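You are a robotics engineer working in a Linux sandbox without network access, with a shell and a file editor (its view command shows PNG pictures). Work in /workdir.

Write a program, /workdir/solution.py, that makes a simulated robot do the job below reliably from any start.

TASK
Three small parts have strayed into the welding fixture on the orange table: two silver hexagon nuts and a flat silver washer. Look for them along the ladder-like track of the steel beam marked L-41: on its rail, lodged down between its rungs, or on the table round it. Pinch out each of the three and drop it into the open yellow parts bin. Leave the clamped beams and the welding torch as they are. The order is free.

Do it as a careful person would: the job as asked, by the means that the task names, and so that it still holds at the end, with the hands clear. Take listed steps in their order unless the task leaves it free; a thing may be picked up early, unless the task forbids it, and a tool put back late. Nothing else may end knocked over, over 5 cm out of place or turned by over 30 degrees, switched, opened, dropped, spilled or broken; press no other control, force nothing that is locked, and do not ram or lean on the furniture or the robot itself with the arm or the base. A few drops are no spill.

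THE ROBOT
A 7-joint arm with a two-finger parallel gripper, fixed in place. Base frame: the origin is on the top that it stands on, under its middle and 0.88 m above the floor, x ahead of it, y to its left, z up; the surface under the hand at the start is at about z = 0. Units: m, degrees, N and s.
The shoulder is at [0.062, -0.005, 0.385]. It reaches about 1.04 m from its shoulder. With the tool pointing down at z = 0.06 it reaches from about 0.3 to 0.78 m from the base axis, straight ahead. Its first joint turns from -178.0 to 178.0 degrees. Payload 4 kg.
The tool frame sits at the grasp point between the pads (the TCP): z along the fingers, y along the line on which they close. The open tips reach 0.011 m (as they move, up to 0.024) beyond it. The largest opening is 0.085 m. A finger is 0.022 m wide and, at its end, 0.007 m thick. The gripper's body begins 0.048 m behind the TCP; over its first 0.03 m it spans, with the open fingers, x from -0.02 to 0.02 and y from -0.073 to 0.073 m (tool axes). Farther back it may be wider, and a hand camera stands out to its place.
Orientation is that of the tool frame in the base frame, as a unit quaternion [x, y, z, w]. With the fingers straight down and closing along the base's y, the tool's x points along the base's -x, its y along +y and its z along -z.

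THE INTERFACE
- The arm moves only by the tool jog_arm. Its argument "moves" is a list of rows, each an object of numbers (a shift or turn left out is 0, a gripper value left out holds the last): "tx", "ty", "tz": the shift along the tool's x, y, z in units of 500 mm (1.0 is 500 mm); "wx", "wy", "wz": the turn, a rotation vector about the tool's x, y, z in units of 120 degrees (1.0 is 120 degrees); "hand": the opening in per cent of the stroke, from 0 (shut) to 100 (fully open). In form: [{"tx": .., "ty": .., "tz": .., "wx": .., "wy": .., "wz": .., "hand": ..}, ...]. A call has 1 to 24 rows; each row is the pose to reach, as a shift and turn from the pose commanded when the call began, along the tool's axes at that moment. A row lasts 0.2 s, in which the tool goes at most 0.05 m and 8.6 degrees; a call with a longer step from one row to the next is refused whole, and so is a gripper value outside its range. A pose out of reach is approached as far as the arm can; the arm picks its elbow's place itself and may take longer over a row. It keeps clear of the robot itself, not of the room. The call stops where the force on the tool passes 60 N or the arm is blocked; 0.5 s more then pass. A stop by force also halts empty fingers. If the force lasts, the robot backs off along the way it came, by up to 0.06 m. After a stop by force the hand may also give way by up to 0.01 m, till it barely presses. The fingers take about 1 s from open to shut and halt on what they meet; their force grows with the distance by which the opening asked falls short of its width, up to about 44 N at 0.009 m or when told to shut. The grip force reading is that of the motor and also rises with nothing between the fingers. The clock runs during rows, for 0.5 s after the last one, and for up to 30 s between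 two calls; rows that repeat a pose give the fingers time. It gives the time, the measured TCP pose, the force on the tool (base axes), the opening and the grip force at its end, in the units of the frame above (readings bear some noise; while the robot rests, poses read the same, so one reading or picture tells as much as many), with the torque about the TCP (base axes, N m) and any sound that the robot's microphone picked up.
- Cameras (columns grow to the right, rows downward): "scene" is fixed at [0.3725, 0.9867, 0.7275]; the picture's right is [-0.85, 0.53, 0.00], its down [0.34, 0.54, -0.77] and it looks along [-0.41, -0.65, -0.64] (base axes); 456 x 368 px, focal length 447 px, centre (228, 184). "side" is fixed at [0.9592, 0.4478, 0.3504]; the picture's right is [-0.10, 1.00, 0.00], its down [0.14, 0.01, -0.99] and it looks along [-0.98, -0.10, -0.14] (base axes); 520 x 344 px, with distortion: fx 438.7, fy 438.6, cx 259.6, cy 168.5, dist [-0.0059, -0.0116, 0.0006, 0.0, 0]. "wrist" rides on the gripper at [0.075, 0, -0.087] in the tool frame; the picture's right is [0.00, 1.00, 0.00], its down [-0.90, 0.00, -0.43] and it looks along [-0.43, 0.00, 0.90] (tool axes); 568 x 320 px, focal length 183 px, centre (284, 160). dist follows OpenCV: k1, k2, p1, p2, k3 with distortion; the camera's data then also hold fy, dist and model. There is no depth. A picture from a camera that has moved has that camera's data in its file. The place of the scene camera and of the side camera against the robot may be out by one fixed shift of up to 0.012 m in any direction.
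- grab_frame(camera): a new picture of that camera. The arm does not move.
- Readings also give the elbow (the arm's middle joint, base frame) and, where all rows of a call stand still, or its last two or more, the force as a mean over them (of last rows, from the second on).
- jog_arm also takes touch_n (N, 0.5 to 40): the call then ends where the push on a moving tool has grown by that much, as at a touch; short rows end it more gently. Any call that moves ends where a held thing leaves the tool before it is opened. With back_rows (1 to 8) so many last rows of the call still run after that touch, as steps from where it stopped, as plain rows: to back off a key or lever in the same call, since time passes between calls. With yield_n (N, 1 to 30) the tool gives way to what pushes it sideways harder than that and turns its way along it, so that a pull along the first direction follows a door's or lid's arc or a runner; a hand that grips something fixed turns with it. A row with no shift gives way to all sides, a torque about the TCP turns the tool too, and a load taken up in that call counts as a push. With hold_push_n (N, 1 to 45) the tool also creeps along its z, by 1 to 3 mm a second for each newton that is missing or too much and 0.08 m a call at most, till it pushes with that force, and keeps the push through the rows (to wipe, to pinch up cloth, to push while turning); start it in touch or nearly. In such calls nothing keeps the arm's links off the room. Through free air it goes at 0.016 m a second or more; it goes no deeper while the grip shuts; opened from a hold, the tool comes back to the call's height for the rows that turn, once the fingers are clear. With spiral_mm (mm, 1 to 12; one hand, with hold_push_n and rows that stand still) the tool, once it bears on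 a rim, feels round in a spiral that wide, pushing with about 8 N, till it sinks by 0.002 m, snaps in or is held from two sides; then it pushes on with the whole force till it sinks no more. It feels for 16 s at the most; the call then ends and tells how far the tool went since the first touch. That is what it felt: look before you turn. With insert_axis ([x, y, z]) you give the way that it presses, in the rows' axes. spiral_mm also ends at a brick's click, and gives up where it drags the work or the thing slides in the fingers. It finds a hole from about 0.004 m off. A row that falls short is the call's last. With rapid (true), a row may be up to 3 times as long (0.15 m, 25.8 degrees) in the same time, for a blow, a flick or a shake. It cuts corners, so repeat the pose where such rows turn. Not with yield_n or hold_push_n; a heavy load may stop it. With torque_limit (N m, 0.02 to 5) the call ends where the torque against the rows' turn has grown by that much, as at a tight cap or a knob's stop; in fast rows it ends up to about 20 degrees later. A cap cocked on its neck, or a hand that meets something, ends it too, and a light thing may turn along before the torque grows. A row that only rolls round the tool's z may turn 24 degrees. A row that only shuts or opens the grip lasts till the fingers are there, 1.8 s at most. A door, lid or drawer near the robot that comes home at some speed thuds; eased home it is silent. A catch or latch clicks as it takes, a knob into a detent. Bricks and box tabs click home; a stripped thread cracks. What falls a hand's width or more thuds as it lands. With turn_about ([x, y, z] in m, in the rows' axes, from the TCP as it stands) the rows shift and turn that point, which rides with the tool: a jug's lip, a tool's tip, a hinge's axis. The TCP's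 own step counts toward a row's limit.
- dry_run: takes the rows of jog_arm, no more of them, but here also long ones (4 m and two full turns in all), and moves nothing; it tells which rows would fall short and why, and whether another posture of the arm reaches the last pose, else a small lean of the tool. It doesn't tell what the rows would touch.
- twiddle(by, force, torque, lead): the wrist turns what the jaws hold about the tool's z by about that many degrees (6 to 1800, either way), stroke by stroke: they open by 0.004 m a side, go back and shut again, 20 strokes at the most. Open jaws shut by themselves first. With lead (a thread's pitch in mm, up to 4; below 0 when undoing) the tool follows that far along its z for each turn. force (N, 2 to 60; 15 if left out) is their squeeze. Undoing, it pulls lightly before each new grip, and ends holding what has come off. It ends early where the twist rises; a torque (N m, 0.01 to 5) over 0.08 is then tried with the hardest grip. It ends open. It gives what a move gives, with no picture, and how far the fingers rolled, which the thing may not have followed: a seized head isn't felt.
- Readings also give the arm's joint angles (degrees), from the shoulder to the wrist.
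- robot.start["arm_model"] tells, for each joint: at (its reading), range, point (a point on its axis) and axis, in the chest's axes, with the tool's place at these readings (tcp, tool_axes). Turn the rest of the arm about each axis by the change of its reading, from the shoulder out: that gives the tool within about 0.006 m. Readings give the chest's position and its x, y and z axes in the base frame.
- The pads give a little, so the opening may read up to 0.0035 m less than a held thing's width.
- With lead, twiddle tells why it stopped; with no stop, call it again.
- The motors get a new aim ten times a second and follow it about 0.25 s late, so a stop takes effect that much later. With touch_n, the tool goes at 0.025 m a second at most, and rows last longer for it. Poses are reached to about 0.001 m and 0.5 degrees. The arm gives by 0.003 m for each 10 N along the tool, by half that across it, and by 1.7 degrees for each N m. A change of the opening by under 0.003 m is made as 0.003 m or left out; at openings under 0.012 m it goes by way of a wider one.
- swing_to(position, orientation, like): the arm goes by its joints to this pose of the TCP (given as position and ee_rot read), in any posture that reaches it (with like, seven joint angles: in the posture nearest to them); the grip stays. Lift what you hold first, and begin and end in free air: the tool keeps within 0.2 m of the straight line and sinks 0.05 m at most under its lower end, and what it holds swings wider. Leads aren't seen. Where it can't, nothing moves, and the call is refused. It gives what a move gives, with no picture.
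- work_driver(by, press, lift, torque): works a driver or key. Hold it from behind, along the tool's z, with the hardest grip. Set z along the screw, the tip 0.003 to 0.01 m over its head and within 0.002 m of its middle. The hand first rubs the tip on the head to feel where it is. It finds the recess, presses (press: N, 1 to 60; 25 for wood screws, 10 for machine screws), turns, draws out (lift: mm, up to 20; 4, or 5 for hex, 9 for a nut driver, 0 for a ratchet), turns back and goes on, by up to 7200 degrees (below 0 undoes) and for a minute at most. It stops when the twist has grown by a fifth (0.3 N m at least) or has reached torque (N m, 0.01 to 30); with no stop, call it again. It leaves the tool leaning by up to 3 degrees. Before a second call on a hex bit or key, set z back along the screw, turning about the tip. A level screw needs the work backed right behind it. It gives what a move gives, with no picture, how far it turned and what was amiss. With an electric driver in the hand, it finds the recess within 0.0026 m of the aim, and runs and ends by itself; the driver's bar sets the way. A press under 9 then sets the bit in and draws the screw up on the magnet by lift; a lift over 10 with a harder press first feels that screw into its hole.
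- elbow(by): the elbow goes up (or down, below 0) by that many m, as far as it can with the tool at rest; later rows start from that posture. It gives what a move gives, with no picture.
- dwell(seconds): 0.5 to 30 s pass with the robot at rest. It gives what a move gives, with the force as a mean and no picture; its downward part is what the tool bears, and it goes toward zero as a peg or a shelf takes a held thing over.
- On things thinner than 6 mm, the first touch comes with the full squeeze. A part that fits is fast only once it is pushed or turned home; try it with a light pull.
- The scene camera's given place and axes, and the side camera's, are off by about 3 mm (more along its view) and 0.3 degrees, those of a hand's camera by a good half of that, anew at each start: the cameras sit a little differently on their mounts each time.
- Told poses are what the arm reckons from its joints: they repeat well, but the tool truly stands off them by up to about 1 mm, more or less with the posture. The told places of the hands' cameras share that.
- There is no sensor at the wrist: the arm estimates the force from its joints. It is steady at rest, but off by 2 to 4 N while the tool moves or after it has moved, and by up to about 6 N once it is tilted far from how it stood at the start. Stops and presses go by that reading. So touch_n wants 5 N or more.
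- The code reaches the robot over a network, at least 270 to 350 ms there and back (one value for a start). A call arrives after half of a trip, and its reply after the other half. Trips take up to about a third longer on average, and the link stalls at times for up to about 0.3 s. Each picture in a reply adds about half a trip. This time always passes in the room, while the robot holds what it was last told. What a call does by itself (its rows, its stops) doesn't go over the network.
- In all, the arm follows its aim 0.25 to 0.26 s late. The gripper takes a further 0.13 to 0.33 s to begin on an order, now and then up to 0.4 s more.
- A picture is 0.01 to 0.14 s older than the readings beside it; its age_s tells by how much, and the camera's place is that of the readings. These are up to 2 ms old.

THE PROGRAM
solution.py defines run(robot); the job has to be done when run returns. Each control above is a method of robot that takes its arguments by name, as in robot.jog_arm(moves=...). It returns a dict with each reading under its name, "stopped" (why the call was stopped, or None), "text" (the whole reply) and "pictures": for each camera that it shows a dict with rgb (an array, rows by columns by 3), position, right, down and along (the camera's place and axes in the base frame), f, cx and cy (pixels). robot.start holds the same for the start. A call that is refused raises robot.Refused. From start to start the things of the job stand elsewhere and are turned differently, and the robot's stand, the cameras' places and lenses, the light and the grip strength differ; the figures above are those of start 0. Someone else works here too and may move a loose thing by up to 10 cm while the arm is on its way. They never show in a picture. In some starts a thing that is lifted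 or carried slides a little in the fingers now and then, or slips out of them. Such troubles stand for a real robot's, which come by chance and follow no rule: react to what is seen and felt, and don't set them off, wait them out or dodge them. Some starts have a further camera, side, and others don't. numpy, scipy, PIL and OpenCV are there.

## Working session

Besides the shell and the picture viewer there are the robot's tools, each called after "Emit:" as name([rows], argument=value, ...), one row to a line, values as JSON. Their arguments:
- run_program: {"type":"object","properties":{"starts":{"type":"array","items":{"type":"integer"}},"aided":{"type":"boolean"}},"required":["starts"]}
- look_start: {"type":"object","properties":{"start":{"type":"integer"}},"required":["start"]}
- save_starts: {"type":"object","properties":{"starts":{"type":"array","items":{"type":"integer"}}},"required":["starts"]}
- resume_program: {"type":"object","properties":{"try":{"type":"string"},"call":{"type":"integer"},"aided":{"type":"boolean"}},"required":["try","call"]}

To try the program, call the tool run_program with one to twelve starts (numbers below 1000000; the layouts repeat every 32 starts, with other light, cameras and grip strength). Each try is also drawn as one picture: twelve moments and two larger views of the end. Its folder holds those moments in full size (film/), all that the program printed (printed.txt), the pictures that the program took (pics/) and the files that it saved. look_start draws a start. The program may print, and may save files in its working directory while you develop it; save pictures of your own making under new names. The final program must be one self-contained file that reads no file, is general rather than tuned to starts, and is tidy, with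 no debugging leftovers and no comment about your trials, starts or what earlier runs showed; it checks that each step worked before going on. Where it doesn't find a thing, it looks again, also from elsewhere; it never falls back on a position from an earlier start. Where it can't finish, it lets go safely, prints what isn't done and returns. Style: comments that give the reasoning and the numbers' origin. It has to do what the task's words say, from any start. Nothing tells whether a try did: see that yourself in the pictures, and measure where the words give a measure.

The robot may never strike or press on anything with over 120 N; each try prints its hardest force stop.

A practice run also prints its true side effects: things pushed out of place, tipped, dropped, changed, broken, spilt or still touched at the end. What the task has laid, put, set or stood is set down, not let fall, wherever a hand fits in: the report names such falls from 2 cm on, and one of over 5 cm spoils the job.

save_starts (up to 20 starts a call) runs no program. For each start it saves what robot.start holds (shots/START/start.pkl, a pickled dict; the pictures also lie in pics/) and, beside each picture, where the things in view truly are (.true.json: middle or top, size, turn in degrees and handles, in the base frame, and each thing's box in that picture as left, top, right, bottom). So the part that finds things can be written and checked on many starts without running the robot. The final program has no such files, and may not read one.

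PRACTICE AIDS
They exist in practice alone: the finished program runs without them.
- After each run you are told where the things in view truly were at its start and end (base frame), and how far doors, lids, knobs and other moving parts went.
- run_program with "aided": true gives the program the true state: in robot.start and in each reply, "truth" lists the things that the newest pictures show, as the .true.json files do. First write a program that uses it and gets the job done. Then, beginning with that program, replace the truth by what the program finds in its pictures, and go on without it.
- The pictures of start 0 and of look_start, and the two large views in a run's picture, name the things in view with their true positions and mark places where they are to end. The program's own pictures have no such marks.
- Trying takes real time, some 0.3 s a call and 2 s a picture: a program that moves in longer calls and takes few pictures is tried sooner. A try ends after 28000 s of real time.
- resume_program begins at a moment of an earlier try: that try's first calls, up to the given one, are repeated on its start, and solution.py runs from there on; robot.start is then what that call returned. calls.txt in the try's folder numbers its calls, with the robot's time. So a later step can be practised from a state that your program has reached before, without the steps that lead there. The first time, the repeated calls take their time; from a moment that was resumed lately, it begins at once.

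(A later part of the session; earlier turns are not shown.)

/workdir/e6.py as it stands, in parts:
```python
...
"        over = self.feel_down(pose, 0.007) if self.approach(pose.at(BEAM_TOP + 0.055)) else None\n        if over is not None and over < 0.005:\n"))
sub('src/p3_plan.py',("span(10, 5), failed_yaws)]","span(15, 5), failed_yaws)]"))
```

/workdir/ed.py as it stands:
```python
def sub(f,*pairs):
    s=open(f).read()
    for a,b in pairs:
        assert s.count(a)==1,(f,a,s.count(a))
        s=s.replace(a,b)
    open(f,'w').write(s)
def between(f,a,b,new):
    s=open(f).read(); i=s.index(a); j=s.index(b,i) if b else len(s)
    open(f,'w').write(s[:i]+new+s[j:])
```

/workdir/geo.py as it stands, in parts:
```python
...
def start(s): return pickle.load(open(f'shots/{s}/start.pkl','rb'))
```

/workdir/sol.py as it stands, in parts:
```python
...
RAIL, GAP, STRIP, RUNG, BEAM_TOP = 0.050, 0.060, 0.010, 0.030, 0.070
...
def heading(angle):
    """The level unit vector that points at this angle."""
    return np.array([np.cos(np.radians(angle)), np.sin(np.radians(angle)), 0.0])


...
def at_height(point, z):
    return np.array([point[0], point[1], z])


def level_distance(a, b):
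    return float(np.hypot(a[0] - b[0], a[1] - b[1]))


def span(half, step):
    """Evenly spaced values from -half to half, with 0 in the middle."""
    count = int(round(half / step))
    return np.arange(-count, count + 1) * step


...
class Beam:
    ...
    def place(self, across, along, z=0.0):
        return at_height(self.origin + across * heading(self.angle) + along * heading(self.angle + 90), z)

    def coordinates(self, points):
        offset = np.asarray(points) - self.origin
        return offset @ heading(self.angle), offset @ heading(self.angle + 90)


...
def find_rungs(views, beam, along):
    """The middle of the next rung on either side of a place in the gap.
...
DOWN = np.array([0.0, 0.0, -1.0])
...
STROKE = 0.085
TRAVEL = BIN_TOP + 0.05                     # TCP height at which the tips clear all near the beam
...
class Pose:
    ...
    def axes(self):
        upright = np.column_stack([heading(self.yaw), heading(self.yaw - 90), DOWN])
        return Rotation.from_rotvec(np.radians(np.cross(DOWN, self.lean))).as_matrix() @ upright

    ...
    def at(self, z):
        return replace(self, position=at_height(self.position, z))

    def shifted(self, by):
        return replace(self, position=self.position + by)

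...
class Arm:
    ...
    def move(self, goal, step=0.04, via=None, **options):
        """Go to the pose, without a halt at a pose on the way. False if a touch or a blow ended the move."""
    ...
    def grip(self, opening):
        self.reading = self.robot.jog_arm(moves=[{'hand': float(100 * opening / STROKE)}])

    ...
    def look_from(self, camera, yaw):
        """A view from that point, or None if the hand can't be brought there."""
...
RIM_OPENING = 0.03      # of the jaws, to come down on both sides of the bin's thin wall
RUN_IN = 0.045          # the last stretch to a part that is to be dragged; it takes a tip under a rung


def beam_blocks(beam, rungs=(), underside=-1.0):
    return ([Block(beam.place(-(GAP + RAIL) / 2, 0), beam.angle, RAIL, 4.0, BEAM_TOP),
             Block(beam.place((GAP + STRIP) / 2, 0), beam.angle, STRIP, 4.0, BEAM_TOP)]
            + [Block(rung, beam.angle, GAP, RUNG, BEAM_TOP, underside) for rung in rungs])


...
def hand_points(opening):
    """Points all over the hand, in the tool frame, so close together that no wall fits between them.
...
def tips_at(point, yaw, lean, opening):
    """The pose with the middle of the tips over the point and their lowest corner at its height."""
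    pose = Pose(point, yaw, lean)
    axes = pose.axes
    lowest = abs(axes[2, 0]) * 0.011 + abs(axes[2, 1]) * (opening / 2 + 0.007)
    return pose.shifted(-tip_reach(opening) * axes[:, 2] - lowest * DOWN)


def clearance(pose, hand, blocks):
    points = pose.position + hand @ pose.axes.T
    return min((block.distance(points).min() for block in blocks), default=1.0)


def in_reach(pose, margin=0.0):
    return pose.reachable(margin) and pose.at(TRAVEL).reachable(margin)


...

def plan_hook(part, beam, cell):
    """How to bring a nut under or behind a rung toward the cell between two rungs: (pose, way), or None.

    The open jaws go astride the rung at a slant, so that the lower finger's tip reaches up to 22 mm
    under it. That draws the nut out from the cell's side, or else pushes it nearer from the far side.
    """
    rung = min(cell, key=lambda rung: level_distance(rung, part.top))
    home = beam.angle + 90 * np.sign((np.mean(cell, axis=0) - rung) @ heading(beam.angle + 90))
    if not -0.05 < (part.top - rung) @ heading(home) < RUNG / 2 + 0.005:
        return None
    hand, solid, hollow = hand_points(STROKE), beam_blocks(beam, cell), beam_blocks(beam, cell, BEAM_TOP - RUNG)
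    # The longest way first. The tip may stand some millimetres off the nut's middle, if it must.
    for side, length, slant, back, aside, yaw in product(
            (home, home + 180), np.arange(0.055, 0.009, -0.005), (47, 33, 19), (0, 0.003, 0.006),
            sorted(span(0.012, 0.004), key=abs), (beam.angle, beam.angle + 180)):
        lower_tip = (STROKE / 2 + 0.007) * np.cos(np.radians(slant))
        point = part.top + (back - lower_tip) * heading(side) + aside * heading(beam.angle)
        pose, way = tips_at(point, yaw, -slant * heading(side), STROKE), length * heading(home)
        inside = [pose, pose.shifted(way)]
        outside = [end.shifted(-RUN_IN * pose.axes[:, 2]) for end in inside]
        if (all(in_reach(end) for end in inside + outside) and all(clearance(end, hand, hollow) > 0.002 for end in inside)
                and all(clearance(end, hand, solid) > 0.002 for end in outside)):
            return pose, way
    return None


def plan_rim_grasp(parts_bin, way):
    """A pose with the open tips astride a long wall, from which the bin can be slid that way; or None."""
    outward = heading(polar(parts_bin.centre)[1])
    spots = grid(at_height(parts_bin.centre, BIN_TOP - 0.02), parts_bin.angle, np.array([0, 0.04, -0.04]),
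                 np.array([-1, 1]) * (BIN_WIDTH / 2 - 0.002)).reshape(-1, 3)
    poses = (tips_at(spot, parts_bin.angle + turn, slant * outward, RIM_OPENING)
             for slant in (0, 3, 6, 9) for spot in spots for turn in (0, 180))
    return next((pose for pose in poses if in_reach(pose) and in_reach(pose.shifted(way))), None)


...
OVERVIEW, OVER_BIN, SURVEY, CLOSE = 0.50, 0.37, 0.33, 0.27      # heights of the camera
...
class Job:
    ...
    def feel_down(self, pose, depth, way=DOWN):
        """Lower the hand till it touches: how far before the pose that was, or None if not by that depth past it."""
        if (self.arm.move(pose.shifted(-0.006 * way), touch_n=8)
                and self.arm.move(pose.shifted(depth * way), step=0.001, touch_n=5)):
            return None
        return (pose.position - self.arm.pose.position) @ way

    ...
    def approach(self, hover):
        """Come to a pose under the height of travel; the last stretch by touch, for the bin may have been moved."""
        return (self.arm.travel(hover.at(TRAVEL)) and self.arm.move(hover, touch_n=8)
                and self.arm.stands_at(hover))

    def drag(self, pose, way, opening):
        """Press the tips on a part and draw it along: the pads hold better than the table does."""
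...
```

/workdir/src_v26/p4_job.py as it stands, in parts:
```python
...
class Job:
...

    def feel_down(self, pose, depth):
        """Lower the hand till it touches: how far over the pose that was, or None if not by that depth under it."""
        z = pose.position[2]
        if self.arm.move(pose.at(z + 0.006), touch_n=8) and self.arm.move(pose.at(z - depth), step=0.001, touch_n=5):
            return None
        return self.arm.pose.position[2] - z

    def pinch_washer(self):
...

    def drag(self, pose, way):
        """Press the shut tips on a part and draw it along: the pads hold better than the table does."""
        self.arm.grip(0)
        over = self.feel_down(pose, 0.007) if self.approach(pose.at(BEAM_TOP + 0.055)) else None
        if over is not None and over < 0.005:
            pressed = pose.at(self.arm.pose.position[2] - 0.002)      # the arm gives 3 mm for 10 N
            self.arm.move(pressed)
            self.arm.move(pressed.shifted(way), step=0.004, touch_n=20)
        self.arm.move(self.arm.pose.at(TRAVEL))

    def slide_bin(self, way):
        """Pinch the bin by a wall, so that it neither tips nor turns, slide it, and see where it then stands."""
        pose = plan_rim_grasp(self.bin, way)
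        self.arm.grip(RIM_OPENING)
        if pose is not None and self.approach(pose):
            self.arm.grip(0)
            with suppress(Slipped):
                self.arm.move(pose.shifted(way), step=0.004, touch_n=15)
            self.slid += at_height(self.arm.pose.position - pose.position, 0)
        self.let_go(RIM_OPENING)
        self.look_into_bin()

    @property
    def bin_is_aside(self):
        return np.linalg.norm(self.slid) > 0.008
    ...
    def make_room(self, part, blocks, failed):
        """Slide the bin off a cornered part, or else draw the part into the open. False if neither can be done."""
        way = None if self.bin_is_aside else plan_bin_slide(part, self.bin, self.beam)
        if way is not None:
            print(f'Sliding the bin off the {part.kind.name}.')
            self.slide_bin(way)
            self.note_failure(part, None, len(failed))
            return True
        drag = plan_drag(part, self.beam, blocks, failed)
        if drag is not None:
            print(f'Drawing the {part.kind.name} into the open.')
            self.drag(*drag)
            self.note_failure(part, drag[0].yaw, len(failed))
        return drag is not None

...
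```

```bash
cd /workdir && cat src/p4_job.py
```

```text
# ---------------------------------------------------------------------------------------------
# The job.
# ---------------------------------------------------------------------------------------------

# Least scores that count as found. From above, the bin scores over 0.6 and the beam over 0.33,
# and nothing else comes near. With the hand over the bin, half of its outline is hidden.
BIN_SEEN, BIN_HALF_SEEN, BEAM_SEEN = 0.55, 0.3, 0.28
OVERVIEW, OVER_BIN, SURVEY, CLOSE = 0.50, 0.37, 0.33, 0.27      # heights of the camera
TRIES, SURVEYS, GOES = 6, 4, 36     # at a part that stays in one place; of the fixture; in all


class Job:
    def __init__(self, robot):
        self.arm = Arm(robot)
        self.bin = self.beam = None
        self.ladder_views = []    # of the first survey
        self.calibrated = False   # whether the wrist camera's shift has been measured
        self.astray = False       # whether a nut may have tumbled onto its side
        self.leads = []           # places at which to look for a part, in turn
        self.losses = []          # places at which a part was lost on the way
        self.open_cell = None     # the rungs round a cell in which the hand has had room for a pinch
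        self.failures = []        # (place, the hand's yaw there or None) of the goes that fetched nothing
        self.taken_from = None    # the grasp of the part in the hand
        self.slid = np.zeros(3)   # how far the hand has slid the bin
        self.contents = []        # places of the parts seen in the bin
        self.delivered = 0        # parts let go in the bin, or seen to have fallen into it

    # -- Finding ------------------------------------------------------------------------------

    def overviews(self, spot, turns):
        """Views of a spot from high up, each with the arm turned that far from it."""
        radius, bearing = polar(spot)
        for turn in turns:
            aim = min(bearing + turn, 100)      # beyond that the arm nears its mast
            view = self.arm.look_from(cartesian(np.clip(radius, 0.45, 0.6), aim, OVERVIEW), aim - 90)
            if view is not None:
                yield view

    def find_fixture(self):
        """Find the bin, and the beam beside it. The start's pictures only tell which way to look first."""
        pictures, tool_axes = self.arm.robot.start['pictures'], self.arm.pose.axes
        hints = [yellowest_spot(View(pictures[name], tool_axes if name == 'wrist' else None))
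                 for name in ('scene', 'side', 'wrist') if name in pictures]
        for spot in hints + [cartesian(0.65, bearing, 0) for bearing in (90, 45, 0, -45)]:
            for bin_view in self.overviews(spot, (-10, 8, -28)):
                found = fit_bin([bin_view], spot, 0.3, range(0, 360, 4))
                if found.score > BIN_SEEN:
                    self.bin = found
                    beam_view = self.find_beam()
                    if beam_view is not None and self.look_into_bin([bin_view, beam_view]):
                        return True
        return False

    def find_beam(self):
        """Find beam L-41, which runs past the bin; the other lies over 0.5 m from it. The view of it, or None."""
        for view in self.overviews(self.bin.centre, (-28, -18, -40, 0, 25)):
            found = fit_beam([view], self.bin.centre, np.arange(0, 360, 1.5), 0.38, 0.6, 0.002)
            if found.score > BEAM_SEEN:
                self.beam = found
                return view
        return None

    def look_into_bin(self, earlier=None):
        """Find the bin anew from above, wherever it has been pushed, and see what lies in it.

        One view can mistake the low front for the back; with earlier ones from elsewhere it can't.
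        """
        for height in (OVER_BIN, OVERVIEW, OVER_BIN):
            yaw = yaw_across(self.bin.angle, self.bin.centre)
            view = self.arm.look_from(at_height(self.bin.centre, height) + 0.02 * heading(yaw), yaw)
            if view is None:
                continue
            angles = self.bin.angle + span(30, 3)
            found = fit_bin([view], self.bin.centre, 0.2, np.r_[angles, angles + 180] if earlier else angles)
            if found.score > BIN_SEEN:
                moved = level_distance(found.centre, self.bin.centre)
                self.bin = found
                if earlier:
                    both = fit_bin([view] + earlier, found.centre, 0.04, np.r_[angles, angles + 180])
                    self.bin = fit_bin([view], found.centre, 0.04, both.angle + span(6, 1.5))
                if moved < 0.04:        # else the walls hid part of the floor
                    self.contents = parts_in_bin(view, self.bin)
                    return True
        return False

    def refine_beam(self, views, length):
        _, along = self.beam.coordinates(np.mean([view.origin for view in views], axis=0))
        found = fit_beam(views, self.beam.place(0, along), self.beam.angle + span(1.5, 0.25), 0.012, length, 0.0005)
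        if found.score > BEAM_SEEN:
            self.beam = found

    def sightings(self, view, within):
        """The parts in a view that lie round this beam and outside the bin, each once."""
        outline = bin_block(self.bin, BIN_TOP)
        candidates = spot_parts(view, (NUT, WASHER), within)
        if self.astray:
            candidates += spot_parts(view, (TUMBLED,), within)
        found = []
        for part in candidates:
            across, _ = self.beam.coordinates(view.slide(part.top, BEAM_TOP))
            over_beam = -GAP / 2 - RAIL < across < GAP / 2 + STRIP
            over_rail = -GAP / 2 - RAIL + 0.005 < across < -GAP / 2 - 0.005
            # No nut is carried beyond the strip, and there the pushers' bolts look like tumbled ones.
            limit = GAP / 2 if part.kind is TUMBLED else 0.2
            if ((over_beam if part.floor > BEAM_TOP / 2 else not over_rail) and -0.45 < across < limit
                    and outline.distance(view.slide(part.top, BIN_FLOOR)) > 0
                    and all(level_distance(view.slide(part.top, other.top[2]), other.top) > 0.015 for other in found)):
                found.append(part)
        return found

    def add_lead(self, place):
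        if all(level_distance(place, lead) > 0.025 for lead in self.leads):
            self.leads.append(place)

    def survey(self):
        """Look along the ladder, and if that shows too few parts, along the table on both sides."""
        for across in (0.0, -0.12, -0.25, 0.13):
            _, nearest = self.beam.coordinates(SHOULDER)
            way = np.sign(self.beam.coordinates(self.bin.centre)[1] - nearest)
            # Over the stretch that the arm reaches, and so close together that no rung hides a part from all.
            places = [self.beam.place(across, nearest + way * along, SURVEY) for along in np.arange(0.67, 0.2, -0.15)]
            views = [view for view in (self.arm.look_from(place, self.beam.angle) for place in places) if view]
            if views and not self.ladder_views:
                self.ladder_views = views
                self.refine_beam(views, 0.7)
            for view in views:
                for part in self.sightings(view, 0.2):
                    self.add_lead(part.top)
            if len(self.leads) >= len(WANTED) - len(self.contents):
                break
        # Clear the top of the beam first, so that the hand never reaches down past a loose part.
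        self.leads.sort(key=lambda lead: (-round(lead[2] / BEAM_TOP), level_distance(lead, self.arm.pose.position)))

    def home_in(self, lead):
        """Bring the camera over the part next to a lead: (view, part), or None. Other parts become leads."""
        found = None
        for _ in range(3):
            view = self.arm.look_from(at_height(lead, CLOSE), self.beam.angle)
            seen = self.sightings(view, 0.16) if view else []
            if not seen:
                break
            nearest = min(seen, key=lambda part: level_distance(part.top, lead))
            found = view, nearest
            for part in seen:
                if part is not nearest:
                    self.add_lead(part.top)
            if level_distance(nearest.top, lead) < 0.03:
                break
            lead = nearest.top
        return found

    def inspect(self, lead):
        """Look closely at the part next to a lead: (part, the rungs round it), or None."""
        found = self.home_in(lead)
        if found is None:
            return None
        view, first = found
        # Two more views from along the beam, where the rails hide nothing, give the height. Until
        # the camera's true place on the hand is known, one more is taken with the hand turned round.
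        above = at_height(first.top, CLOSE)
        views = [view] + [self.arm.look_from(above + way * 0.045 * heading(self.beam.angle + 90), self.beam.angle)
                          for way in (-1, 1)]
        turned = None
        if not self.calibrated:
            turned = self.arm.look_from(above, polar(above)[1] - np.copysign(95, self.arm.pose.roll))
        views = [view for view in views + [turned] if view]
        measured = measure(views, first.top, (TUMBLED,) if first.kind is TUMBLED else (NUT, WASHER))
        if measured is None:
            return None
        part, shift, used = measured
        self.leads = [lead for lead in self.leads if level_distance(lead, part.top) > 0.025]

        # Parts lie on the table, on the beam or on the fixture's low plates. The first two levels
        # are known, and what the measured height is off by is the camera's shift along the tool.
        rise = min((part.floor - level for level in (0.0, BEAM_TOP)), key=abs)
        rise = rise if abs(rise) < (0.003 if self.calibrated and part.kind is not TUMBLED else 0.008) else 0.0
        part.top[2] -= rise
        if turned in used and len(used) > 2:
            self.calibrated = True
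            self.arm.camera_shift += [*shift, rise]
            self.refine_beam(self.ladder_views, 0.7)

        rungs = []
        if abs(self.beam.coordinates(part.top)[0]) < GAP / 2 and part.floor < BEAM_TOP - 0.01:
            self.refine_beam(views, 0.3)
            rungs = find_rungs(views, self.beam, self.beam.coordinates(part.top)[1])
        return part, rungs

    def peer(self, lead):
        """Look under the beam round a lead, from all sides, for a lost nut: (nut, the known rungs), or None."""
        _, along = self.beam.coordinates(lead)
        middle, spots = self.beam.place(0, along), []
        # From along the gap, 45 degrees show all that is under a rung. From across it, 30 are the most
        # at which the near wall doesn't hide the far one's foot.
        for across, ahead in ((0, -0.22), (0, -0.15), (-0.14, -0.03), (-0.2, 0.03),
                              (0, 0.15), (0, 0.22), (0.12, 0.03), (0.12, -0.03)):
            camera = self.beam.place(across, along + ahead, CLOSE)
            view = self.arm.look_from(camera, yaw_across(self.beam.angle + (0 if across else 90), camera))
            spots += [(level_distance(camera, top), top) for top in spot_aslant(view, middle, 0.15)] if view else []
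        # What shows at one place in two views does lie on the table. The steepest view is the truest.
        for _, top in sorted(spots, key=lambda spot: spot[0]):
            under = -GAP / 2 - RAIL - 0.01 < self.beam.coordinates(top)[0] < GAP / 2 + STRIP + 0.01
            if under and sum(level_distance(top, other) < 0.006 for _, other in spots) > 1:
                return Part(NUT, top, 0.0), self.open_cell or []
        return None

    def obstacles(self, part, rungs):
        blocks = [*beam_blocks(self.beam, rungs), *bin_walls(self.bin), bin_block(self.bin, BIN_FRONT_TOP), ROBOT_PLATE]
        return [block for block in blocks if block.top > part.floor + 0.008]

    # -- Handling -----------------------------------------------------------------------------

    def feel_down(self, pose, depth, way=DOWN):
        """Lower the hand till it touches: how far before the pose that was, or None if not by that depth past it."""
        if (self.arm.move(pose.shifted(-0.006 * way), touch_n=8)
                and self.arm.move(pose.shifted(depth * way), step=0.001, touch_n=5)):
            return None
        return (pose.position - self.arm.pose.position) @ way

    def pinch_washer(self):
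        """A firm squeeze pops the thin washer out from the tips' ends, so aim for 1 to 7 N."""
        asked = 2 * WASHER.outer - 0.0007       # the pads give about that much
        for _ in range(8):
            self.arm.grip(asked)
            force = self.arm.grip_force()
            if 1 < force < 7:
                return True
            asked += 0.0002 if force >= 7 else -0.0002
            if asked < 2 * WASHER.outer - 0.0016:
                break
            self.arm.grip(2 * WASHER.outer + 0.004)     # the jaws ignore changes under 3 mm
        return False

    def holds_nut(self):
        return NUT.height - 0.003 < self.arm.opening < 2 * NUT.outer + 0.003

    def pinch(self, kind):
        if kind is WASHER:
            return self.pinch_washer()
        self.arm.grip(0)
        return self.holds_nut()

    def pick(self, part, grasp, trust):
        """Pinch the part; without it, raise the hand. With trust, go on even if the last look doesn't show it."""
        self.arm.grip(part.kind.opening)
        # From 0.09 m up the part shows over the fingers, and the camera sees into the gap.
        hover = grasp.at(max(part.top[2] + 0.09, BEAM_TOP + 0.055))
        if not self.approach(hover):
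            print(f"The hand didn't get over the {part.kind.name}.")
            return False
        score, top = fit_part(self.arm.look(), part.kind, part.top, 0.006)
        if score > part.kind.contrast / 2 and level_distance(top, part.top) < 0.004:
            closing = heading(grasp.yaw - 90)
            grasp = grasp.shifted(closing * (closing @ (top - part.top)))
        elif not trust:
            print(f'The {part.kind.name} no longer shows where it was.')
            return False
        over = self.feel_down(grasp, 0.005)
        if over is None:        # the tips have passed by a narrow support, which they must not grip
            self.arm.move(grasp.shifted(-0.001 * DOWN))
        if over is not None and over > max(part.kind.height - 0.003, 0.005):
            print(f'The hand met something on its way down to the {part.kind.name}.')
        elif self.pinch(part.kind):
            self.taken_from = grasp
            return True
        else:
            print(f'The jaws found no {part.kind.name}.')
        self.let_go(part.kind.opening)
        return False

    def approach(self, hover):
        """Come to a pose under the height of travel; the last stretch by touch, for the bin may have been moved."""
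        return (self.arm.travel(hover.at(TRAVEL)) and self.arm.move(hover, touch_n=8)
                and self.arm.stands_at(hover))

    def drag(self, pose, way, opening):
        """Press the tips on a part and draw it along: the pads hold better than the table does."""
        inward = pose.axes[:, 2] if opening else DOWN       # open jaws reach under a rung
        self.arm.grip(opening)
        if self.approach(pose.shifted(-RUN_IN * inward)):
            over = self.feel_down(pose, 0.007, inward)
            if over is not None and over < 0.005:
                pressed = pose.shifted(0.002 * DOWN - over * inward)      # the arm gives 3 mm for 10 N
                self.arm.move(pressed)
                self.arm.move(pressed.shifted(way), step=0.004, touch_n=20)
            self.arm.move(replace(pose, position=self.arm.pose.position - RUN_IN * inward), step=0.01)
        self.arm.move(self.arm.pose.at(TRAVEL))

    def slide_bin(self, way):
        """Pinch the bin by a wall, so that it neither tips nor turns, slide it, and see where it then stands."""
        pose = plan_rim_grasp(self.bin, way)
        self.arm.grip(RIM_OPENING)
        if pose is not None and self.approach(pose):
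            self.arm.grip(0)
            with suppress(Slipped):
                self.arm.move(pose.shifted(way), step=0.004, touch_n=15)
            self.slid += at_height(self.arm.pose.position - pose.position, 0)
        self.let_go(RIM_OPENING)
        self.look_into_bin()

    @property
    def bin_is_aside(self):
        return np.linalg.norm(self.slid) > 0.008

    def bin_has_stayed(self):
        """Whether the bin, which is loose, stands where it did, as seen from just over it.

        The hand hides one of its ends from there, so its place along its length is less sure.
        """
        found = fit_bin([self.arm.look()], self.bin.centre, 0.13, self.bin.angle + span(21, 3))
        shift = found.centre - self.bin.centre
        return (found.score > BIN_HALF_SEEN and abs(found.angle - self.bin.angle) < 7
                and abs(shift @ heading(self.bin.angle)) < 0.025 and abs(shift @ heading(self.bin.angle + 90)) < 0.012)

    def deliver(self, part):
        """Take the held part into the bin and let it go. False if the hand found no way in."""
        confirmed = False
        for _ in range(5):
            release = plan_release(self.bin, part.kind.opening, self.contents, self.arm.pose.yaw)
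            if release is None:
                return False
            # Go straight to the bin, and turn the hand only there, where a fall does no harm.
            unturned = replace(release.at(TRAVEL), yaw=self.arm.pose.yaw)
            if unturned.reachable():
                self.arm.travel(unturned)
            # Look before the tips pass the rim, and again once they are just under it.
            inside = release.at(max(release.position[2], BIN_TOP + 0.01))
            if (self.arm.travel(release.at(TRAVEL)) and (confirmed or self.bin_has_stayed())
                    and self.arm.move(inside, touch_n=6) and (confirmed or self.bin_has_stayed())
                    and self.arm.move(release, touch_n=6)):
                if part.kind is not WASHER and not self.holds_nut():
                    raise Slipped
                self.let_go(part.kind.opening)
                return True
            # A full view that shows the bin unmoved counts for more than the half hidden ones.
            before = self.bin.centre
            confirmed = self.look_into_bin() and level_distance(before, self.bin.centre) < 0.012
        return False

    def let_go(self, opening):
        self.arm.grip(opening)
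        self.taken_from = None
        self.arm.move(self.arm.pose.at(TRAVEL))

    def put_back(self):
        """Set the held part down where it came from."""
        self.arm.travel(self.taken_from.at(TRAVEL))
        self.arm.move(self.taken_from.shifted(-0.001 * DOWN), touch_n=6)
        self.let_go(self.arm.opening + 0.008)

    def note_failure(self, part, yaw, earlier):
        """Look for the part again: at once at first, later only after the others."""
        self.astray = True
        self.failures.append((part.top, yaw))
        self.leads.insert(0 if earlier < 2 else len(self.leads), part.top)

    def make_room(self, part, blocks, failed):
        """Slide the bin off a cornered part, or else draw the part into the open. False if neither can be done."""
        way = None if self.bin_is_aside else plan_bin_slide(part, self.bin, self.beam)
        if way is not None:
            print(f'Sliding the bin off the {part.kind.name}.')
            self.slide_bin(way)
            self.note_failure(part, None, len(failed))
            return True
        drag = plan_drag(part, self.beam, blocks, failed)
        if drag is not None:
            print(f'Drawing the {part.kind.name} into the open.')
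            self.drag(*drag, 0.0)
            self.note_failure(part, drag[0].yaw, len(failed))
        return drag is not None

    def fetch(self, lead):
        """One go at the part next to a lead. Whatever goes wrong leaves a new lead."""
        found = self.inspect(lead)
        if found is None and self.losses and self.delivered < len(WANTED):
            found = self.peer(lead)
        if found is None:
            return
        part, rungs = found
        failed = [yaw for place, yaw in self.failures if level_distance(place, part.top) < 0.004]
        if len(failed) >= TRIES:
            return
        in_gap = abs(self.beam.coordinates(part.top)[0]) < GAP / 2 and part.floor < 0.005
        hook = plan_hook(part, self.beam, self.open_cell) if in_gap and self.open_cell else None
        if hook is not None:
            print(f'Reaching under a rung for the {part.kind.name}.')
            self.drag(*hook, STROKE)
            self.note_failure(part, None, len(failed))
            return
        blocks = self.obstacles(part, rungs)
        grasp = plan_grasp(part, self.beam, blocks, failed[1:])
        # After three vain grasps something unseen is in the way, so then too it needs more room.
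        if (grasp is None or len(failed) == 3) and self.make_room(part, blocks, failed):
            return
        if grasp is None:
            print(f'The hand has no room at the {part.kind.name}.')
        elif self.pick(part, grasp, trust=bool(failed)):
            if in_gap and len(rungs) == 2:
                self.open_cell = rungs
            self.carry(part)
        else:
            self.note_failure(part, grasp.yaw, len(failed))

    def carry(self, part):
        """Bring the held part to the bin, and see whether the bin then holds one more."""
        count, place, released = len(self.contents), part.top, False
        try:
            released = self.deliver(part)
            if not released:
                print(f'Found no way into the bin with the {part.kind.name}.')
                self.put_back()
        except Slipped:
            print(f'The {part.kind.name} slipped out of the fingers.')
            self.taken_from, place = None, self.arm.pose.position
        self.look_into_bin()
        arrived = len(self.contents) > count
        if released or arrived:
            self.delivered += 1
        else:
            self.losses.append(place)
        if not arrived:
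            self.astray = True
            self.leads.insert(0, place)

    def work(self):
        if not self.find_fixture():
            print('Found no beam beside the bin.' if self.bin else 'Found no yellow bin.')
            return
        surveys = 0
        for _ in range(GOES):
            if self.leads:
                self.fetch(self.leads.pop(0))
            elif len(self.contents) >= len(WANTED) or surveys == SURVEYS:
                break
            else:
                if surveys:
                    self.astray = True
                    self.look_into_bin()
                self.survey()
                self.leads += self.losses[-1:]
                # Parts that touch in the bin show as one. If all were let go there, this survey is the last.
                surveys = SURVEYS if self.delivered >= len(WANTED) else surveys + 1
        if self.bin_is_aside:
            self.look_into_bin()
            self.slide_bin(-self.slid)

    def withdraw(self):
        """After a refused call: leave nothing in the hand, and the hand clear of everything."""
        try:
            if self.taken_from is not None:
                self.put_back()
            elif self.arm.pose.position[2] < TRAVEL:
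                self.arm.move(self.arm.pose.at(TRAVEL))
        except (Slipped, self.arm.robot.Refused):
            print("The hand couldn't be cleared.")


def run(robot):
    job = Job(robot)
    try:
        job.work()
    except robot.Refused as refusal:
        print(f'The robot refused a call: {refusal}')
        job.withdraw()
    if len(job.contents) >= len(WANTED):
        print('Done: both nuts and the washer lie in the bin.')
    elif job.delivered >= len(WANTED):
        print(f'All three parts were put into the bin, where only {len(job.contents)} can be told apart.')
    else:
        print(f'Not done: only {max(job.delivered, len(job.contents))} of the three parts are known to be in the bin.')
```

```bash
cd /workdir && cat src/p1_see.py && cat ed.py src/dev_tail.py && ls runs | tail -15
```

```text
# ---------------------------------------------------------------------------------------------
# Seeing. Every search lays a grid on a level plane of the room and reads a picture there, so
# that shapes have their true size whatever the camera's place.
# ---------------------------------------------------------------------------------------------

# Where the hand, at any opening, may stand in the wrist camera's picture (column, row).
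HAND_OUTLINE = np.array([(186, 173), (382, 173), (492, 236), (568, 296), (568, 320), (0, 320),
                         (0, 296), (76, 236)])


class View:
    """One picture and its camera. For the wrist camera, also the tool's axes and the camera's shift."""

    def __init__(self, picture, tool_axes=None, shift=None):
        rgb = np.array(picture['rgb'], np.float32)
        if tool_axes is not None:
            rgb[cv2.fillPoly(np.zeros(rgb.shape[:2], np.uint8), [HAND_OUTLINE], 1) > 0] = np.nan
        _, green, blue = rgb.transpose(2, 0, 1)
        # The orange table and the yellow bin have little blue in them, bare metal has much.
        self.metal = np.ascontiguousarray(blue)
        self.yellow = green - 0.5 * blue
        self.tool_axes, self.shift = tool_axes, shift
        self.told = np.array(picture['position'], float)
        self.axes = np.array([picture['right'], picture['down'], picture['along']], float)
        self.focal = picture['f']
        self.centre = np.array([picture['cx'], picture['cy']]) - 0.5

    @property
    def origin(self):
        """All wrist views share one shift, so measuring it puts the earlier ones right as well."""
        return self.told if self.shift is None else self.told + self.tool_axes @ self.shift

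    def read(self, channel, points):
        """The channel's values at a grid of points; NaN where the picture doesn't show them."""
        local = (points - self.origin) @ self.axes.T
        pixels = self.centre + self.focal * local[..., :2] / np.maximum(local[..., 2:], 1e-3)
        pixels = np.clip(pixels, -10, 10000).astype(np.float32)
        return cv2.remap(channel, pixels, None, cv2.INTER_LINEAR, borderValue=np.nan)

    def slide(self, point, z):
        """The point at height z on the line of sight through the given one."""
        return self.origin + (point - self.origin) * (z - self.origin[2]) / (point[2] - self.origin[2])


def step_up(values, axis, reach, cap):
    """How much the values rise across each place, capped so that no short stretch decides."""
    rise = np.roll(values, -reach, axis) - np.roll(values, reach, axis)
    return np.nan_to_num(np.clip(rise / cap, -1, 1))


@dataclass
class Bin:
    centre: np.ndarray
    angle: float      # from the low front toward the back
    score: float


def yellowest_spot(view):
    """Where, within the arm's range, something of the bin's size is yellowest."""
    step = 0.01
    points = grid((0, 0, 0.7 * BIN_TOP), 0, span(1.0, step), span(1.0, step))
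    yellow = np.nan_to_num(view.read(view.yellow - 0.5 * view.metal, points))
    yellow = ndimage.uniform_filter(yellow, round(0.12 / step))
    radius = np.linalg.norm(points[..., :2], axis=-1)
    return points[peak(np.where((radius > 0.25) & (radius < 0.95), yellow, np.nan))]


def fit_bin(views, near, within, angles):
    """Fit the bin's outline to the edges where the yellow ends. A score of 1 is the whole outline."""
    step = 0.0025
    half = (round(BIN_LENGTH / 2 / step), round(BIN_WIDTH / 2 / step))
    # The four walls: the grid's axis across each, its side of the middle, and its height.
    walls = ((0, -1, BIN_FRONT_TOP), (0, 1, BIN_TOP), (1, -1, BIN_TOP), (1, 1, BIN_TOP))
    offsets = span(within + BIN_LENGTH / 2 + 4 * step, step)
    middles = np.meshgrid(offsets, offsets, indexing='ij')
    allowed = np.hypot(*middles) <= within

    def wall_edge(plane, axis, side):
        # Two widths of step, so that a wall a few millimetres off still counts for half.
        fall = -side * (step_up(plane, axis, 1, 25) + step_up(plane, axis, 3, 25)) / 2
        return np.roll(ndimage.uniform_filter1d(fall, 2 * half[1 - axis], 1 - axis), -side * half[axis], axis)

    best = Bin(np.array(near), 0.0, -np.inf)
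    for angle in angles:
        points = grid(at_height(near, 0), angle, offsets, offsets)
        score = 0
        for view in views:
            planes = {z: view.read(view.yellow, points + [0, 0, z]) for z in (0, BIN_FRONT_TOP, BIN_TOP)}
            for axis, side, top in walls:
                rim, foot = wall_edge(planes[top], axis, side), wall_edge(planes[0], axis, side)
                # A camera outside a wall sees the yellow end at its foot, and its rim only faintly.
                camera = (view.origin - near) @ heading(angle + 90 * axis)
                outside = side * (camera - middles[axis]) > half[axis] * step
                score = score + np.where(outside, np.maximum(rim, foot), rim) / (4 * len(views))
        index = peak(np.where(allowed, score, np.nan))
        if score[index] > best.score:
            best = Bin(points[index], float(angle), float(score[index]))
    return best


@dataclass
class Beam:
    origin: np.ndarray    # a point under the middle line of the gap
    angle: float          # the way across it, from the wide rail toward the thin strip
    score: float

    def place(self, across, along, z=0.0):
        return at_height(self.origin + across * heading(self.angle) + along * heading(self.angle + 90), z)

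    def coordinates(self, points):
        offset = np.asarray(points) - self.origin
        return offset @ heading(self.angle), offset @ heading(self.angle + 90)


def fit_beam(views, near, angles, within, length, step):
    """Find the four long edges of the rail and the strip. A score of 1 is all four throughout."""
    edges = ((-GAP / 2 - RAIL, 1), (-GAP / 2, -1), (GAP / 2, 1), (GAP / 2 + STRIP, -1))
    across = span(within + GAP + RAIL, step)
    best = Beam(np.array(near), 0.0, -np.inf)
    for angle in angles:
        points = grid(at_height(near, BEAM_TOP), angle, across, span(length / 2, 0.005))
        rise = np.mean([step_up(view.read(view.metal, points), 0, round(0.002 / step), 40).mean(axis=1)
                        for view in views], axis=0)
        found = np.array([sign * np.roll(rise, -round(edge / step)) for edge, sign in edges])
        # The weakest edge counts for half, or the rail alone would pass for the whole ladder.
        score = np.where(abs(across) <= within, (found.mean(axis=0) + found.min(axis=0)) / 2, np.nan)
        index, = peak(score)
        if score[index] > best.score:
            best = Beam(at_height(near + across[index] * heading(angle), 0), float(angle), float(score[index]))
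    return best


def find_rungs(views, beam, along):
    """The middle of the next rung on either side of a place in the gap.

    Seen from inside a cell, a rung's dark side ends where its light top begins. Read at the height
    of the rungs, that edge lies at the same place in every view; the plates lower down shift.
    """
    step = 0.001
    rungs = []
    for way in (-1, 1):
        distances = np.arange(0, 0.2, step)
        points = grid(beam.place(0, along, BEAM_TOP), beam.angle + way * 90, distances, span(0.02, 0.004))
        profiles = np.array([np.median(view.read(view.metal, points), axis=1) for view in views])
        rises = np.nan_to_num(np.roll(profiles, -2, 1) - np.roll(profiles, 2, 1))
        rise = ndimage.maximum_filter1d(rises, 3, axis=1).min(axis=0)
        for index in np.flatnonzero(rise[5:-5] > 15) + 5:       # the profiles' ends wrap round
            index += np.argmax(rises.sum(axis=0)[index:index + 5])
            top = profiles[:, index + 3:index + round(RUNG / step) - 5]
            if top.size and np.all(np.isnan(top) | (top > profiles[:, index - 3, None] + 10)):
                rungs.append(beam.place(0, along + way * (distances[index] + RUNG / 2)))
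                break
    return rungs


def part_scores(view, kind, points):
    """How well a part of this kind, with the middle of its top at each point, explains the picture.

    A ring's score is the lesser of two contrasts in grey levels: the top face against the hole, and
    the top face against its surroundings. Both must hold nearly all the way round, which scuffs,
    welds and edges don't manage. A top without a hole must stand out all the way round, as the
    bolts and the plates' ends don't.
    """
    def circle(radius, count=12):
        return np.array([view.read(view.metal, points + radius * heading(angle))
                         for angle in np.arange(count) * 360 / count])

    if not kind.hole:
        return circle(kind.inner / 2, 6).mean(axis=0) - circle(kind.outer + 0.002, 24).max(axis=0)
    hole = circle(0.4 * kind.hole, 4).mean(axis=0)
    face, around = circle((kind.hole + kind.inner) / 2), circle(kind.outer + 0.002)
    score = np.minimum(np.sort(face - around, axis=0)[2], np.sort(face, axis=0)[1] - hole)
    return np.where(np.isnan(around).any(axis=0), np.nan, score)


def fit_part(view, kind, near, within):
    """The best fit within that distance of a point, at the point's height: (score, middle)."""
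    offsets = span(within, 0.0005)
    points = grid(near, 0, offsets, offsets)
    scores = np.nan_to_num(part_scores(view, kind, points))
    index = peak(scores)
    if scores[index] <= 0:
        return 0.0, near
    # The score has a flat top, so the middle of that top is truer than its highest point.
    weights = np.maximum(scores - 0.6 * scores[index], 0)
    weights[np.linalg.norm(points - points[index], axis=-1) > 0.005] = 0
    return float(scores[index]), np.tensordot(weights, points, 2) / weights.sum()


@dataclass
class Part:
    kind: Kind
    top: np.ndarray   # the middle of its top face
    score: float

    @property
    def floor(self):
        return self.top[2] - self.kind.height


def spot_parts(view, kinds, within):
    """Parts under the camera, best first. One picture leaves their height, and so their kind, open."""
    step = 0.0012
    found = []
    for kind in kinds:
        for floor in (0.0, BEAM_TOP):
            points = grid(at_height(view.origin, floor + kind.height), 0, span(within, step), span(within, step))
            scores = np.nan_to_num(part_scores(view, kind, points))
            best = (scores == ndimage.maximum_filter(scores, 15)) & (scores > kind.contrast)
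            found += [Part(kind, top, float(score)) for top, score in zip(points[best], scores[best])]
    return sorted(found, key=lambda part: -part.score)


def cross_sights(views, points):
    """Where lines of sight meet: (point, shift of the camera in the tool's x and y, worst miss).

    The shift shows only between views with the hand turned differently; else it comes out as 0.
    """
    rows, sides = [], []
    for view, point in zip(views, points):
        way = (point - view.origin) / np.linalg.norm(point - view.origin)
        square = np.eye(3) - np.outer(way, way)
        rows.append(np.hstack([square, -square @ view.tool_axes[:, :2]]))
        sides.append(square @ view.origin)
    # A sight is good to about 0.3 mm and the camera's mount to 2 mm: hence the pull toward no shift.
    pull = np.hstack([np.zeros((2, 3)), 0.15 * np.eye(2)])
    answer = np.linalg.lstsq(np.vstack(rows + [pull]), np.hstack(sides + [0, 0]), rcond=None)[0]
    miss = max(np.linalg.norm(row @ answer - side) for row, side in zip(rows, sides))
    return answer[:3], answer[3:], miss


def measure(views, first, kinds):
    """Follow a part from the first view into the others: (part, camera shift, views that show it), or None."""
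    def fits(kind, near, within):
        found = {view: fit_part(view, kind, near, within) for view in views}
        # Half a ring doesn't pass for a ring, but half a flat does, and its middle is then off.
        least = max(kind.contrast, 0 if kind.hole else 0.7 * max(score for score, _ in found.values()))
        return {view: fit for view, fit in found.items() if fit[0] > least}

    def total(found):
        return sum(score for score, _ in found.values())

    def meeting(found):
        return cross_sights(list(found), [middle for _, middle in found.values()])

    # Try the heights along the first line of sight. 12 mm takes in the camera's shift, which
    # counts twice when the hand is turned round.
    found = max((fits(kind, views[0].slide(first, floor + kind.height), 0.012)
                 for kind in kinds for floor in np.arange(0, BEAM_TOP + 0.01, 0.0175)), key=total)
    if len(found) < 2:
        return None
    # With the height known, the size tells the kind.
    top, _, _ = meeting(found)
    kind, found = max(((kind, fits(kind, top, 0.008)) for kind in kinds), key=lambda pair: total(pair[1]))
    if len(found) < 2:
        return None
    top, shift, miss = meeting(found)
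    if miss > 0.0015 or not -0.01 < top[2] - kind.height < BEAM_TOP + 0.015:
        return None
    return Part(kind, top, total(found) / len(found)), shift, list(found)


def patches_of(mask, points):
    """The grid's points in each connected piece of a mask."""
    labels, count = ndimage.label(mask)
    return [points[labels == label] for label in range(1, count + 1)]


def spot_aslant(view, near, within):
    """The tops of nuts on the table, from a slanting view in which the beam may hide most of each.

    Steel has over 100 grey levels of blue, the table and the beam's sides have under 50. The beam's
    top and the plates are far longer than a nut, which a slant stretches to 30 mm at most.
    """
    offsets = span(within, 0.001)
    points = grid(at_height(near, NUT.height / 2), 0, offsets, offsets)
    bright = np.nan_to_num(view.read(view.metal, points), nan=255) > 75
    bright[[0, -1]] = bright[:, [0, -1]] = True     # whatever runs out of sight joins one long patch
    tops = []
    for patch in patches_of(bright, points):
        middle = patch.mean(axis=0)
        if len(patch) > 30 and np.linalg.norm(patch - middle, axis=1).max() < 0.017:
            # The edge on the camera's side is never hidden, and the middle lies a radius behind it.
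            away = at_height(middle - view.origin, 0) / level_distance(middle, view.origin)
            tops.append(at_height(middle + (((patch - middle) @ away).min() + NUT.outer) * away, NUT.height))
    return tops


def parts_in_bin(view, parts_bin):
    """Where grey patches lie on the bin's yellow floor. Parts that touch make one patch."""
    step = 0.001
    points = grid(at_height(parts_bin.centre, BIN_FLOOR + 0.004), parts_bin.angle,
                  span(BIN_LENGTH / 2 - 0.008, step), span(BIN_WIDTH / 2 - 0.006, step))
    yellow, blue = view.read(view.yellow, points), view.read(view.metal, points)
    # Blue over green, in per cent, is about 50 on the bin and about 100 on steel, lit or shaded.
    # Glare takes the bin's floor up to 90, but evenly, so a part must also stand out from 4 cm round it.
    ratio = np.clip(np.nan_to_num(100 * blue / (yellow + 0.5 * blue + 1)), 0, 200).astype(np.uint8)
    grey = (ratio > 80) & (ratio > cv2.medianBlur(ratio, 41) + 8)
    patches = patches_of(ndimage.binary_closing(grey, iterations=2), points)
    return [patch.mean(axis=0) for patch in patches if len(patch) > 40]     # a nut on its side is 130 mm2

def sub(f,*pairs):
    s=open(f).read()
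    for a,b in pairs:
        assert s.count(a)==1,(f,a,s.count(a))
        s=s.replace(a,b)
    open(f,'w').write(s)
def between(f,a,b,new):
    s=open(f).read(); i=s.index(a); j=s.index(b,i) if b else len(s)
    open(f,'w').write(s[:i]+new+s[j:])


# ---- development logging only ----
import pickle as _pk, time as _tm, traceback as _tb, sys as _sys
_F = open('log.txt', 'w'); _REC = []
def _L(*a): print(*a, file=_F, flush=True)
def _r(x, n=4):
    if isinstance(x, np.ndarray): return np.round(x, n).tolist()
    if isinstance(x, (float, np.floating)): return round(float(x), n)
    if isinstance(x, (list, tuple)): return [_r(v, n) for v in x]
    if isinstance(x, Kind): return x.name
    if isinstance(x, (View, Block)): return '.'
    if hasattr(x, '__dataclass_fields__'): return {k: _r(getattr(x, k), n) for k in x.__dataclass_fields__}
    return x
class _Proxy:
    def __init__(s, r): s.r = r; s.start = r.start; s.Refused = r.Refused; s.n = 0; s.last = r.start; s.truth = {}
    def jog_arm(s, **k):
        o = s.r.jog_arm(**k); s.n += 1; s.last = o
        _L('   jog', s.n, len(k['moves']), {a: b for a, b in k.items() if a != 'moves'}, round(k['moves'][0]['hand'] * .85, 1) if 'hand' in k['moves'][0] else '', 't', o['time'], o['position'], 'F', o['force'], o['grip_width'], o['grasp_force'], [round(j) for j in o['joint angles']], (o['stopped'] or '')[-60:], [l for l in o['text'].split('\n') if 'hear' in l] or '')
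        return o
    def grab_frame(s, **k):
        o = s.r.grab_frame(**k); s.n += 1
        _REC.append((_sys._getframe(2).f_code.co_name + '/' + _sys._getframe(3).f_code.co_name, {a: b for a, b in s.last.items() if a != 'pictures'}, o))
        _L('   pic', s.n, '#%d' % (len(_REC) - 1), [(t['name'][:3], t['centre'], t.get('tilt')) for t in o.get('truth', []) if t['name'] in ('nut', 'washer', 'parts bin')])
        return o
    def dwell(s, **k):
        o = s.r.dwell(**k); s.n += 1; _L('   dwell', s.n, o['grip_width'], o['grasp_force']); return o
    def __getattr__(s, n): return getattr(s.r, n)
def _wrap(f, name):
    def g(*a, **k):
        t = _tm.time(); o = f(*a, **k); _L(name, _r(o), '%.1fs' % (_tm.time() - t)); return o
    return g
for _n in 'fit_bin fit_beam find_rungs measure parts_in_bin plan_grasp plan_release plan_drag plan_bin_slide plan_hook spot_aslant'.split():
    if _n in globals(): globals()[_n] = _wrap(globals()[_n], _n)
for _n in 'sightings feel_down pick deliver drag peer'.split(): setattr(Job, _n, _wrap(getattr(Job, _n), _n))
_run = run
def run(robot):
    try: _run(_Proxy(robot))
    except Exception: _L(_tb.format_exc()); print(_tb.format_exc()[-600:])
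    finally: _pk.dump(_REC, open('rec.pkl', 'wb'))
026_start64
026_start65
026_start66
026_start67
026_start68
026_start69
026_start70
026_start71
026_start72
026_start73
026_start74
026_start75
027_start75
028_start2
029_start2
```

```bash
cd /workdir && cat > /tmp/e.py <<'EOF'
from ed import *
between('src/p3_plan.py','def plan_hook','def plan_rim_grasp','''def plan_hook(part, beam, cell):
    """How to bring a nut under or behind a rung toward the cell between two rungs: (pose, way), or None.

    The open jaws go astride the rung at a slant, so that the lower finger's tip reaches up to 22 mm
    under it. That draws the nut out from the cell's side, or else pushes it nearer from the far side.
    """
    rung = min(cell, key=lambda rung: level_distance(rung, part.top))
    home = beam.angle + 90 * np.sign((np.mean(cell, axis=0) - rung) @ heading(beam.angle + 90))
    if not -0.05 < (part.top - rung) @ heading(home) < RUNG / 2 + 0.005:
        return None
    hand, solid, hollow = hand_points(STROKE), beam_blocks(beam, cell), beam_blocks(beam, cell, BEAM_TOP - RUNG)

    def clear(poses, blocks):
        return all(in_reach(pose) and clearance(pose, hand, blocks) > 0.0015 for pose in poses)

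    # The longest way first; one finger alone loses the nut after 30 mm. The tip may stand some
    # millimetres off the nut's middle, if it must.
    for side, length, slant, back, aside, yaw in product(
            (home, home + 180), (0.03, 0.02, 0.012), (47, 40, 33, 19), (0, 0.003, 0.006),
            sorted(span(0.012, 0.004), key=abs), (beam.angle, beam.angle + 180)):
        lower_tip = (STROKE / 2 + 0.007) * np.cos(np.radians(slant))
        point = part.top + (back - lower_tip) * heading(side) + aside * heading(beam.angle)
        pose, way = tips_at(point, yaw, -slant * heading(side), STROKE), length * heading(home)
        lifted, pressed = ([pose.shifted(depth * DOWN + by) for by in (0, way)] for depth in (-HOOK_LIFT, HOOK_PRESS))
        if clear(lifted + pressed, hollow) and clear([end.shifted(-RUN_IN * pose.axes[:, 2]) for end in lifted], solid):
            return pose, way
    return None


''')
sub('src/p3_plan.py',('''RUN_IN = 0.045          # the last stretch to a part that is to be dragged; it takes a tip under a rung
''','''RUN_IN = 0.045          # the last stretch to a part that is to be dragged; it takes a tip under a rung
# One open finger is too soft to be felt touching, so under a rung it goes in this high over the nut,
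# and then this far down past its top. Twice that would tip the nut up.
HOOK_LIFT, HOOK_PRESS = 0.004, 0.005
'''))
between('src/p4_job.py','    def drag(','    def slide_bin','''    def drag(self, pose, way):
        """Press the shut tips on a part and draw it along: the pads hold better than the table does."""
        self.arm.grip(0)
        if self.approach(pose.shifted(-RUN_IN * DOWN)):
            over = self.feel_down(pose, 0.007)
            if over is not None and over < 0.005:
                pressed = pose.shifted((0.002 - over) * DOWN)       # the arm gives 3 mm for 10 N
                self.arm.move(pressed)
                self.arm.move(pressed.shifted(way), step=0.004, touch_n=20)
        self.arm.move(self.arm.pose.at(TRAVEL))

    def hook(self, pose, way):
        """Slide the open jaws' lower tip in under a rung, draw the nut along with it, and leave the same way."""
        run_in = RUN_IN * pose.axes[:, 2]
        lifted, pressed = pose.shifted(-HOOK_LIFT * DOWN), pose.shifted(HOOK_PRESS * DOWN)
        self.arm.grip(STROKE)
        if self.approach(lifted.shifted(-run_in)):
            if self.arm.move(lifted, touch_n=8) and self.arm.move(pressed, step=0.002, touch_n=20):
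                self.arm.move(pressed.shifted(way), step=0.004, touch_n=20)
            end = replace(pose, position=at_height(self.arm.pose.position, lifted.position[2]))
            self.arm.move(end.shifted(-run_in), step=0.01, via=end)
        self.arm.move(self.arm.pose.at(TRAVEL))

''')
sub('src/p4_job.py',('''    def feel_down(self, pose, depth, way=DOWN):
        """Lower the hand till it touches: how far before the pose that was, or None if not by that depth past it."""
        if (self.arm.move(pose.shifted(-0.006 * way), touch_n=8)
                and self.arm.move(pose.shifted(depth * way), step=0.001, touch_n=5)):
            return None
        return (pose.position - self.arm.pose.position) @ way
''','''    def feel_down(self, pose, depth):
        """Lower the hand till it touches: how far over the pose that was, or None if not by that depth under it."""
        if (self.arm.move(pose.shifted(-0.006 * DOWN), touch_n=8)
                and self.arm.move(pose.shifted(depth * DOWN), step=0.001, touch_n=5)):
            return None
        return self.arm.pose.position[2] - pose.position[2]
'''),('self.drag(*drag, 0.0)','self.drag(*drag)'),('self.drag(*hook, STROKE)','self.hook(*hook)'))
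sub('src/dev_tail.py',('deliver drag peer','deliver drag hook peer'))
EOF
python3 /tmp/e.py 2>&1 || PYTHONPATH=. python3 /tmp/e.py
cat > src/x_res.py <<'EOF'

# ---- resume patch (development only) ----
_survey = Job.survey
def _first_survey(self):
    Job.survey = _survey
    _survey(self)
    self.leads = []
    p = np.array(self.arm.robot.start['position'])
    along = self.beam.coordinates(p)[1] if CELL is None else self.beam.coordinates(np.array(CELL))[1]
    views = [self.arm.look_from(self.beam.place(0, along + d, CLOSE), self.beam.angle) for d in (0, -0.045, 0.045)]
    self.open_cell = find_rungs(views, self.beam, along)
    self.losses = [p]; self.astray = True; self.delivered = len(self.contents)
Job.survey = _first_survey
EOF
(echo "CELL=None"; cat src/x_res.py) > src/x_cur.py; ./build.sh dev src/x_cur.py; awk 'length>120' sol.py; sed -n 70,80p runs/026_start75/calls.txt | cut -c1-200; sed -n 55,66p runs/019_start54/calls.txt | cut -c1-200; diff <(sed -n '/def drag/,/def slide_bin/p' src_v26/p4_job.py) <(sed -n '/def drag/,/def hook/p' src/p4_job.py)
```

```text
70 125.0 s jog_arm
71 125.3 s grab_frame
72 130.1 s jog_arm
73 132.9 s jog_arm
74 134.6 s jog_arm
75 136.6 s jog_arm
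76 139.4 s jog_arm
77 139.8 s grab_frame
78 143.5 s jog_arm
79 143.8 s grab_frame
80 147.0 s jog_arm
55 106.0 s jog_arm
56 108.8 s jog_arm
57 109.1 s grab_frame
58 113.9 s jog_arm
59 116.6 s jog_arm
60 118.3 s jog_arm
61 120.1 s jog_arm
62 123.1 s jog_arm
63 123.5 s grab_frame
64 126.7 s jog_arm
65 127.0 s grab_frame
66 128.8 s jog_arm
4,8c4,9
<         over = self.feel_down(pose, 0.007) if self.approach(pose.at(BEAM_TOP + 0.055)) else None
<         if over is not None and over < 0.005:
<             pressed = pose.at(self.arm.pose.position[2] - 0.002)      # the arm gives 3 mm for 10 N
<             self.arm.move(pressed)
<             self.arm.move(pressed.shifted(way), step=0.004, touch_n=20)
---
>         if self.approach(pose.shifted(-RUN_IN * DOWN)):
>             over = self.feel_down(pose, 0.007)
>             if over is not None and over < 0.005:
>                 pressed = pose.shifted((0.002 - over) * DOWN)       # the arm gives 3 mm for 10 N
>                 self.arm.move(pressed)
>                 self.arm.move(pressed.shifted(way), step=0.004, touch_n=20)
11c12
<     def slide_bin(self, way):
---
>     def hook(self, pose, way):
```

```bash
cd /workdir && cat > /tmp/e.py <<'EOF'
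from ed import *
sub('src/p4_job.py',('''        if self.approach(pose.shifted(-RUN_IN * DOWN)):
            over = self.feel_down(pose, 0.007)
            if over is not None and over < 0.005:
                pressed = pose.shifted((0.002 - over) * DOWN)       # the arm gives 3 mm for 10 N
                self.arm.move(pressed)
                self.arm.move(pressed.shifted(way), step=0.004, touch_n=20)
''','''        over = self.feel_down(pose, 0.007) if self.approach(pose.at(BEAM_TOP + 0.055)) else None
        if over is not None and over < 0.005:
            pressed = pose.at(self.arm.pose.position[2] - 0.002)      # the arm gives 3 mm for 10 N
            self.arm.move(pressed)
            self.arm.move(pressed.shifted(way), step=0.004, touch_n=20)
'''))
sub('src/p3_plan.py',("RUN_IN = 0.045          # the last stretch to a part that is to be dragged; it takes a tip under a rung","RUN_IN = 0.045          # the stretch along the slanting fingers that takes a tip under a rung"))
EOF
PYTHONPATH=. python3 /tmp/e.py; ./build.sh dev src/x_cur.py; awk 'length>120' sol.py
```

```text
(no output)
```

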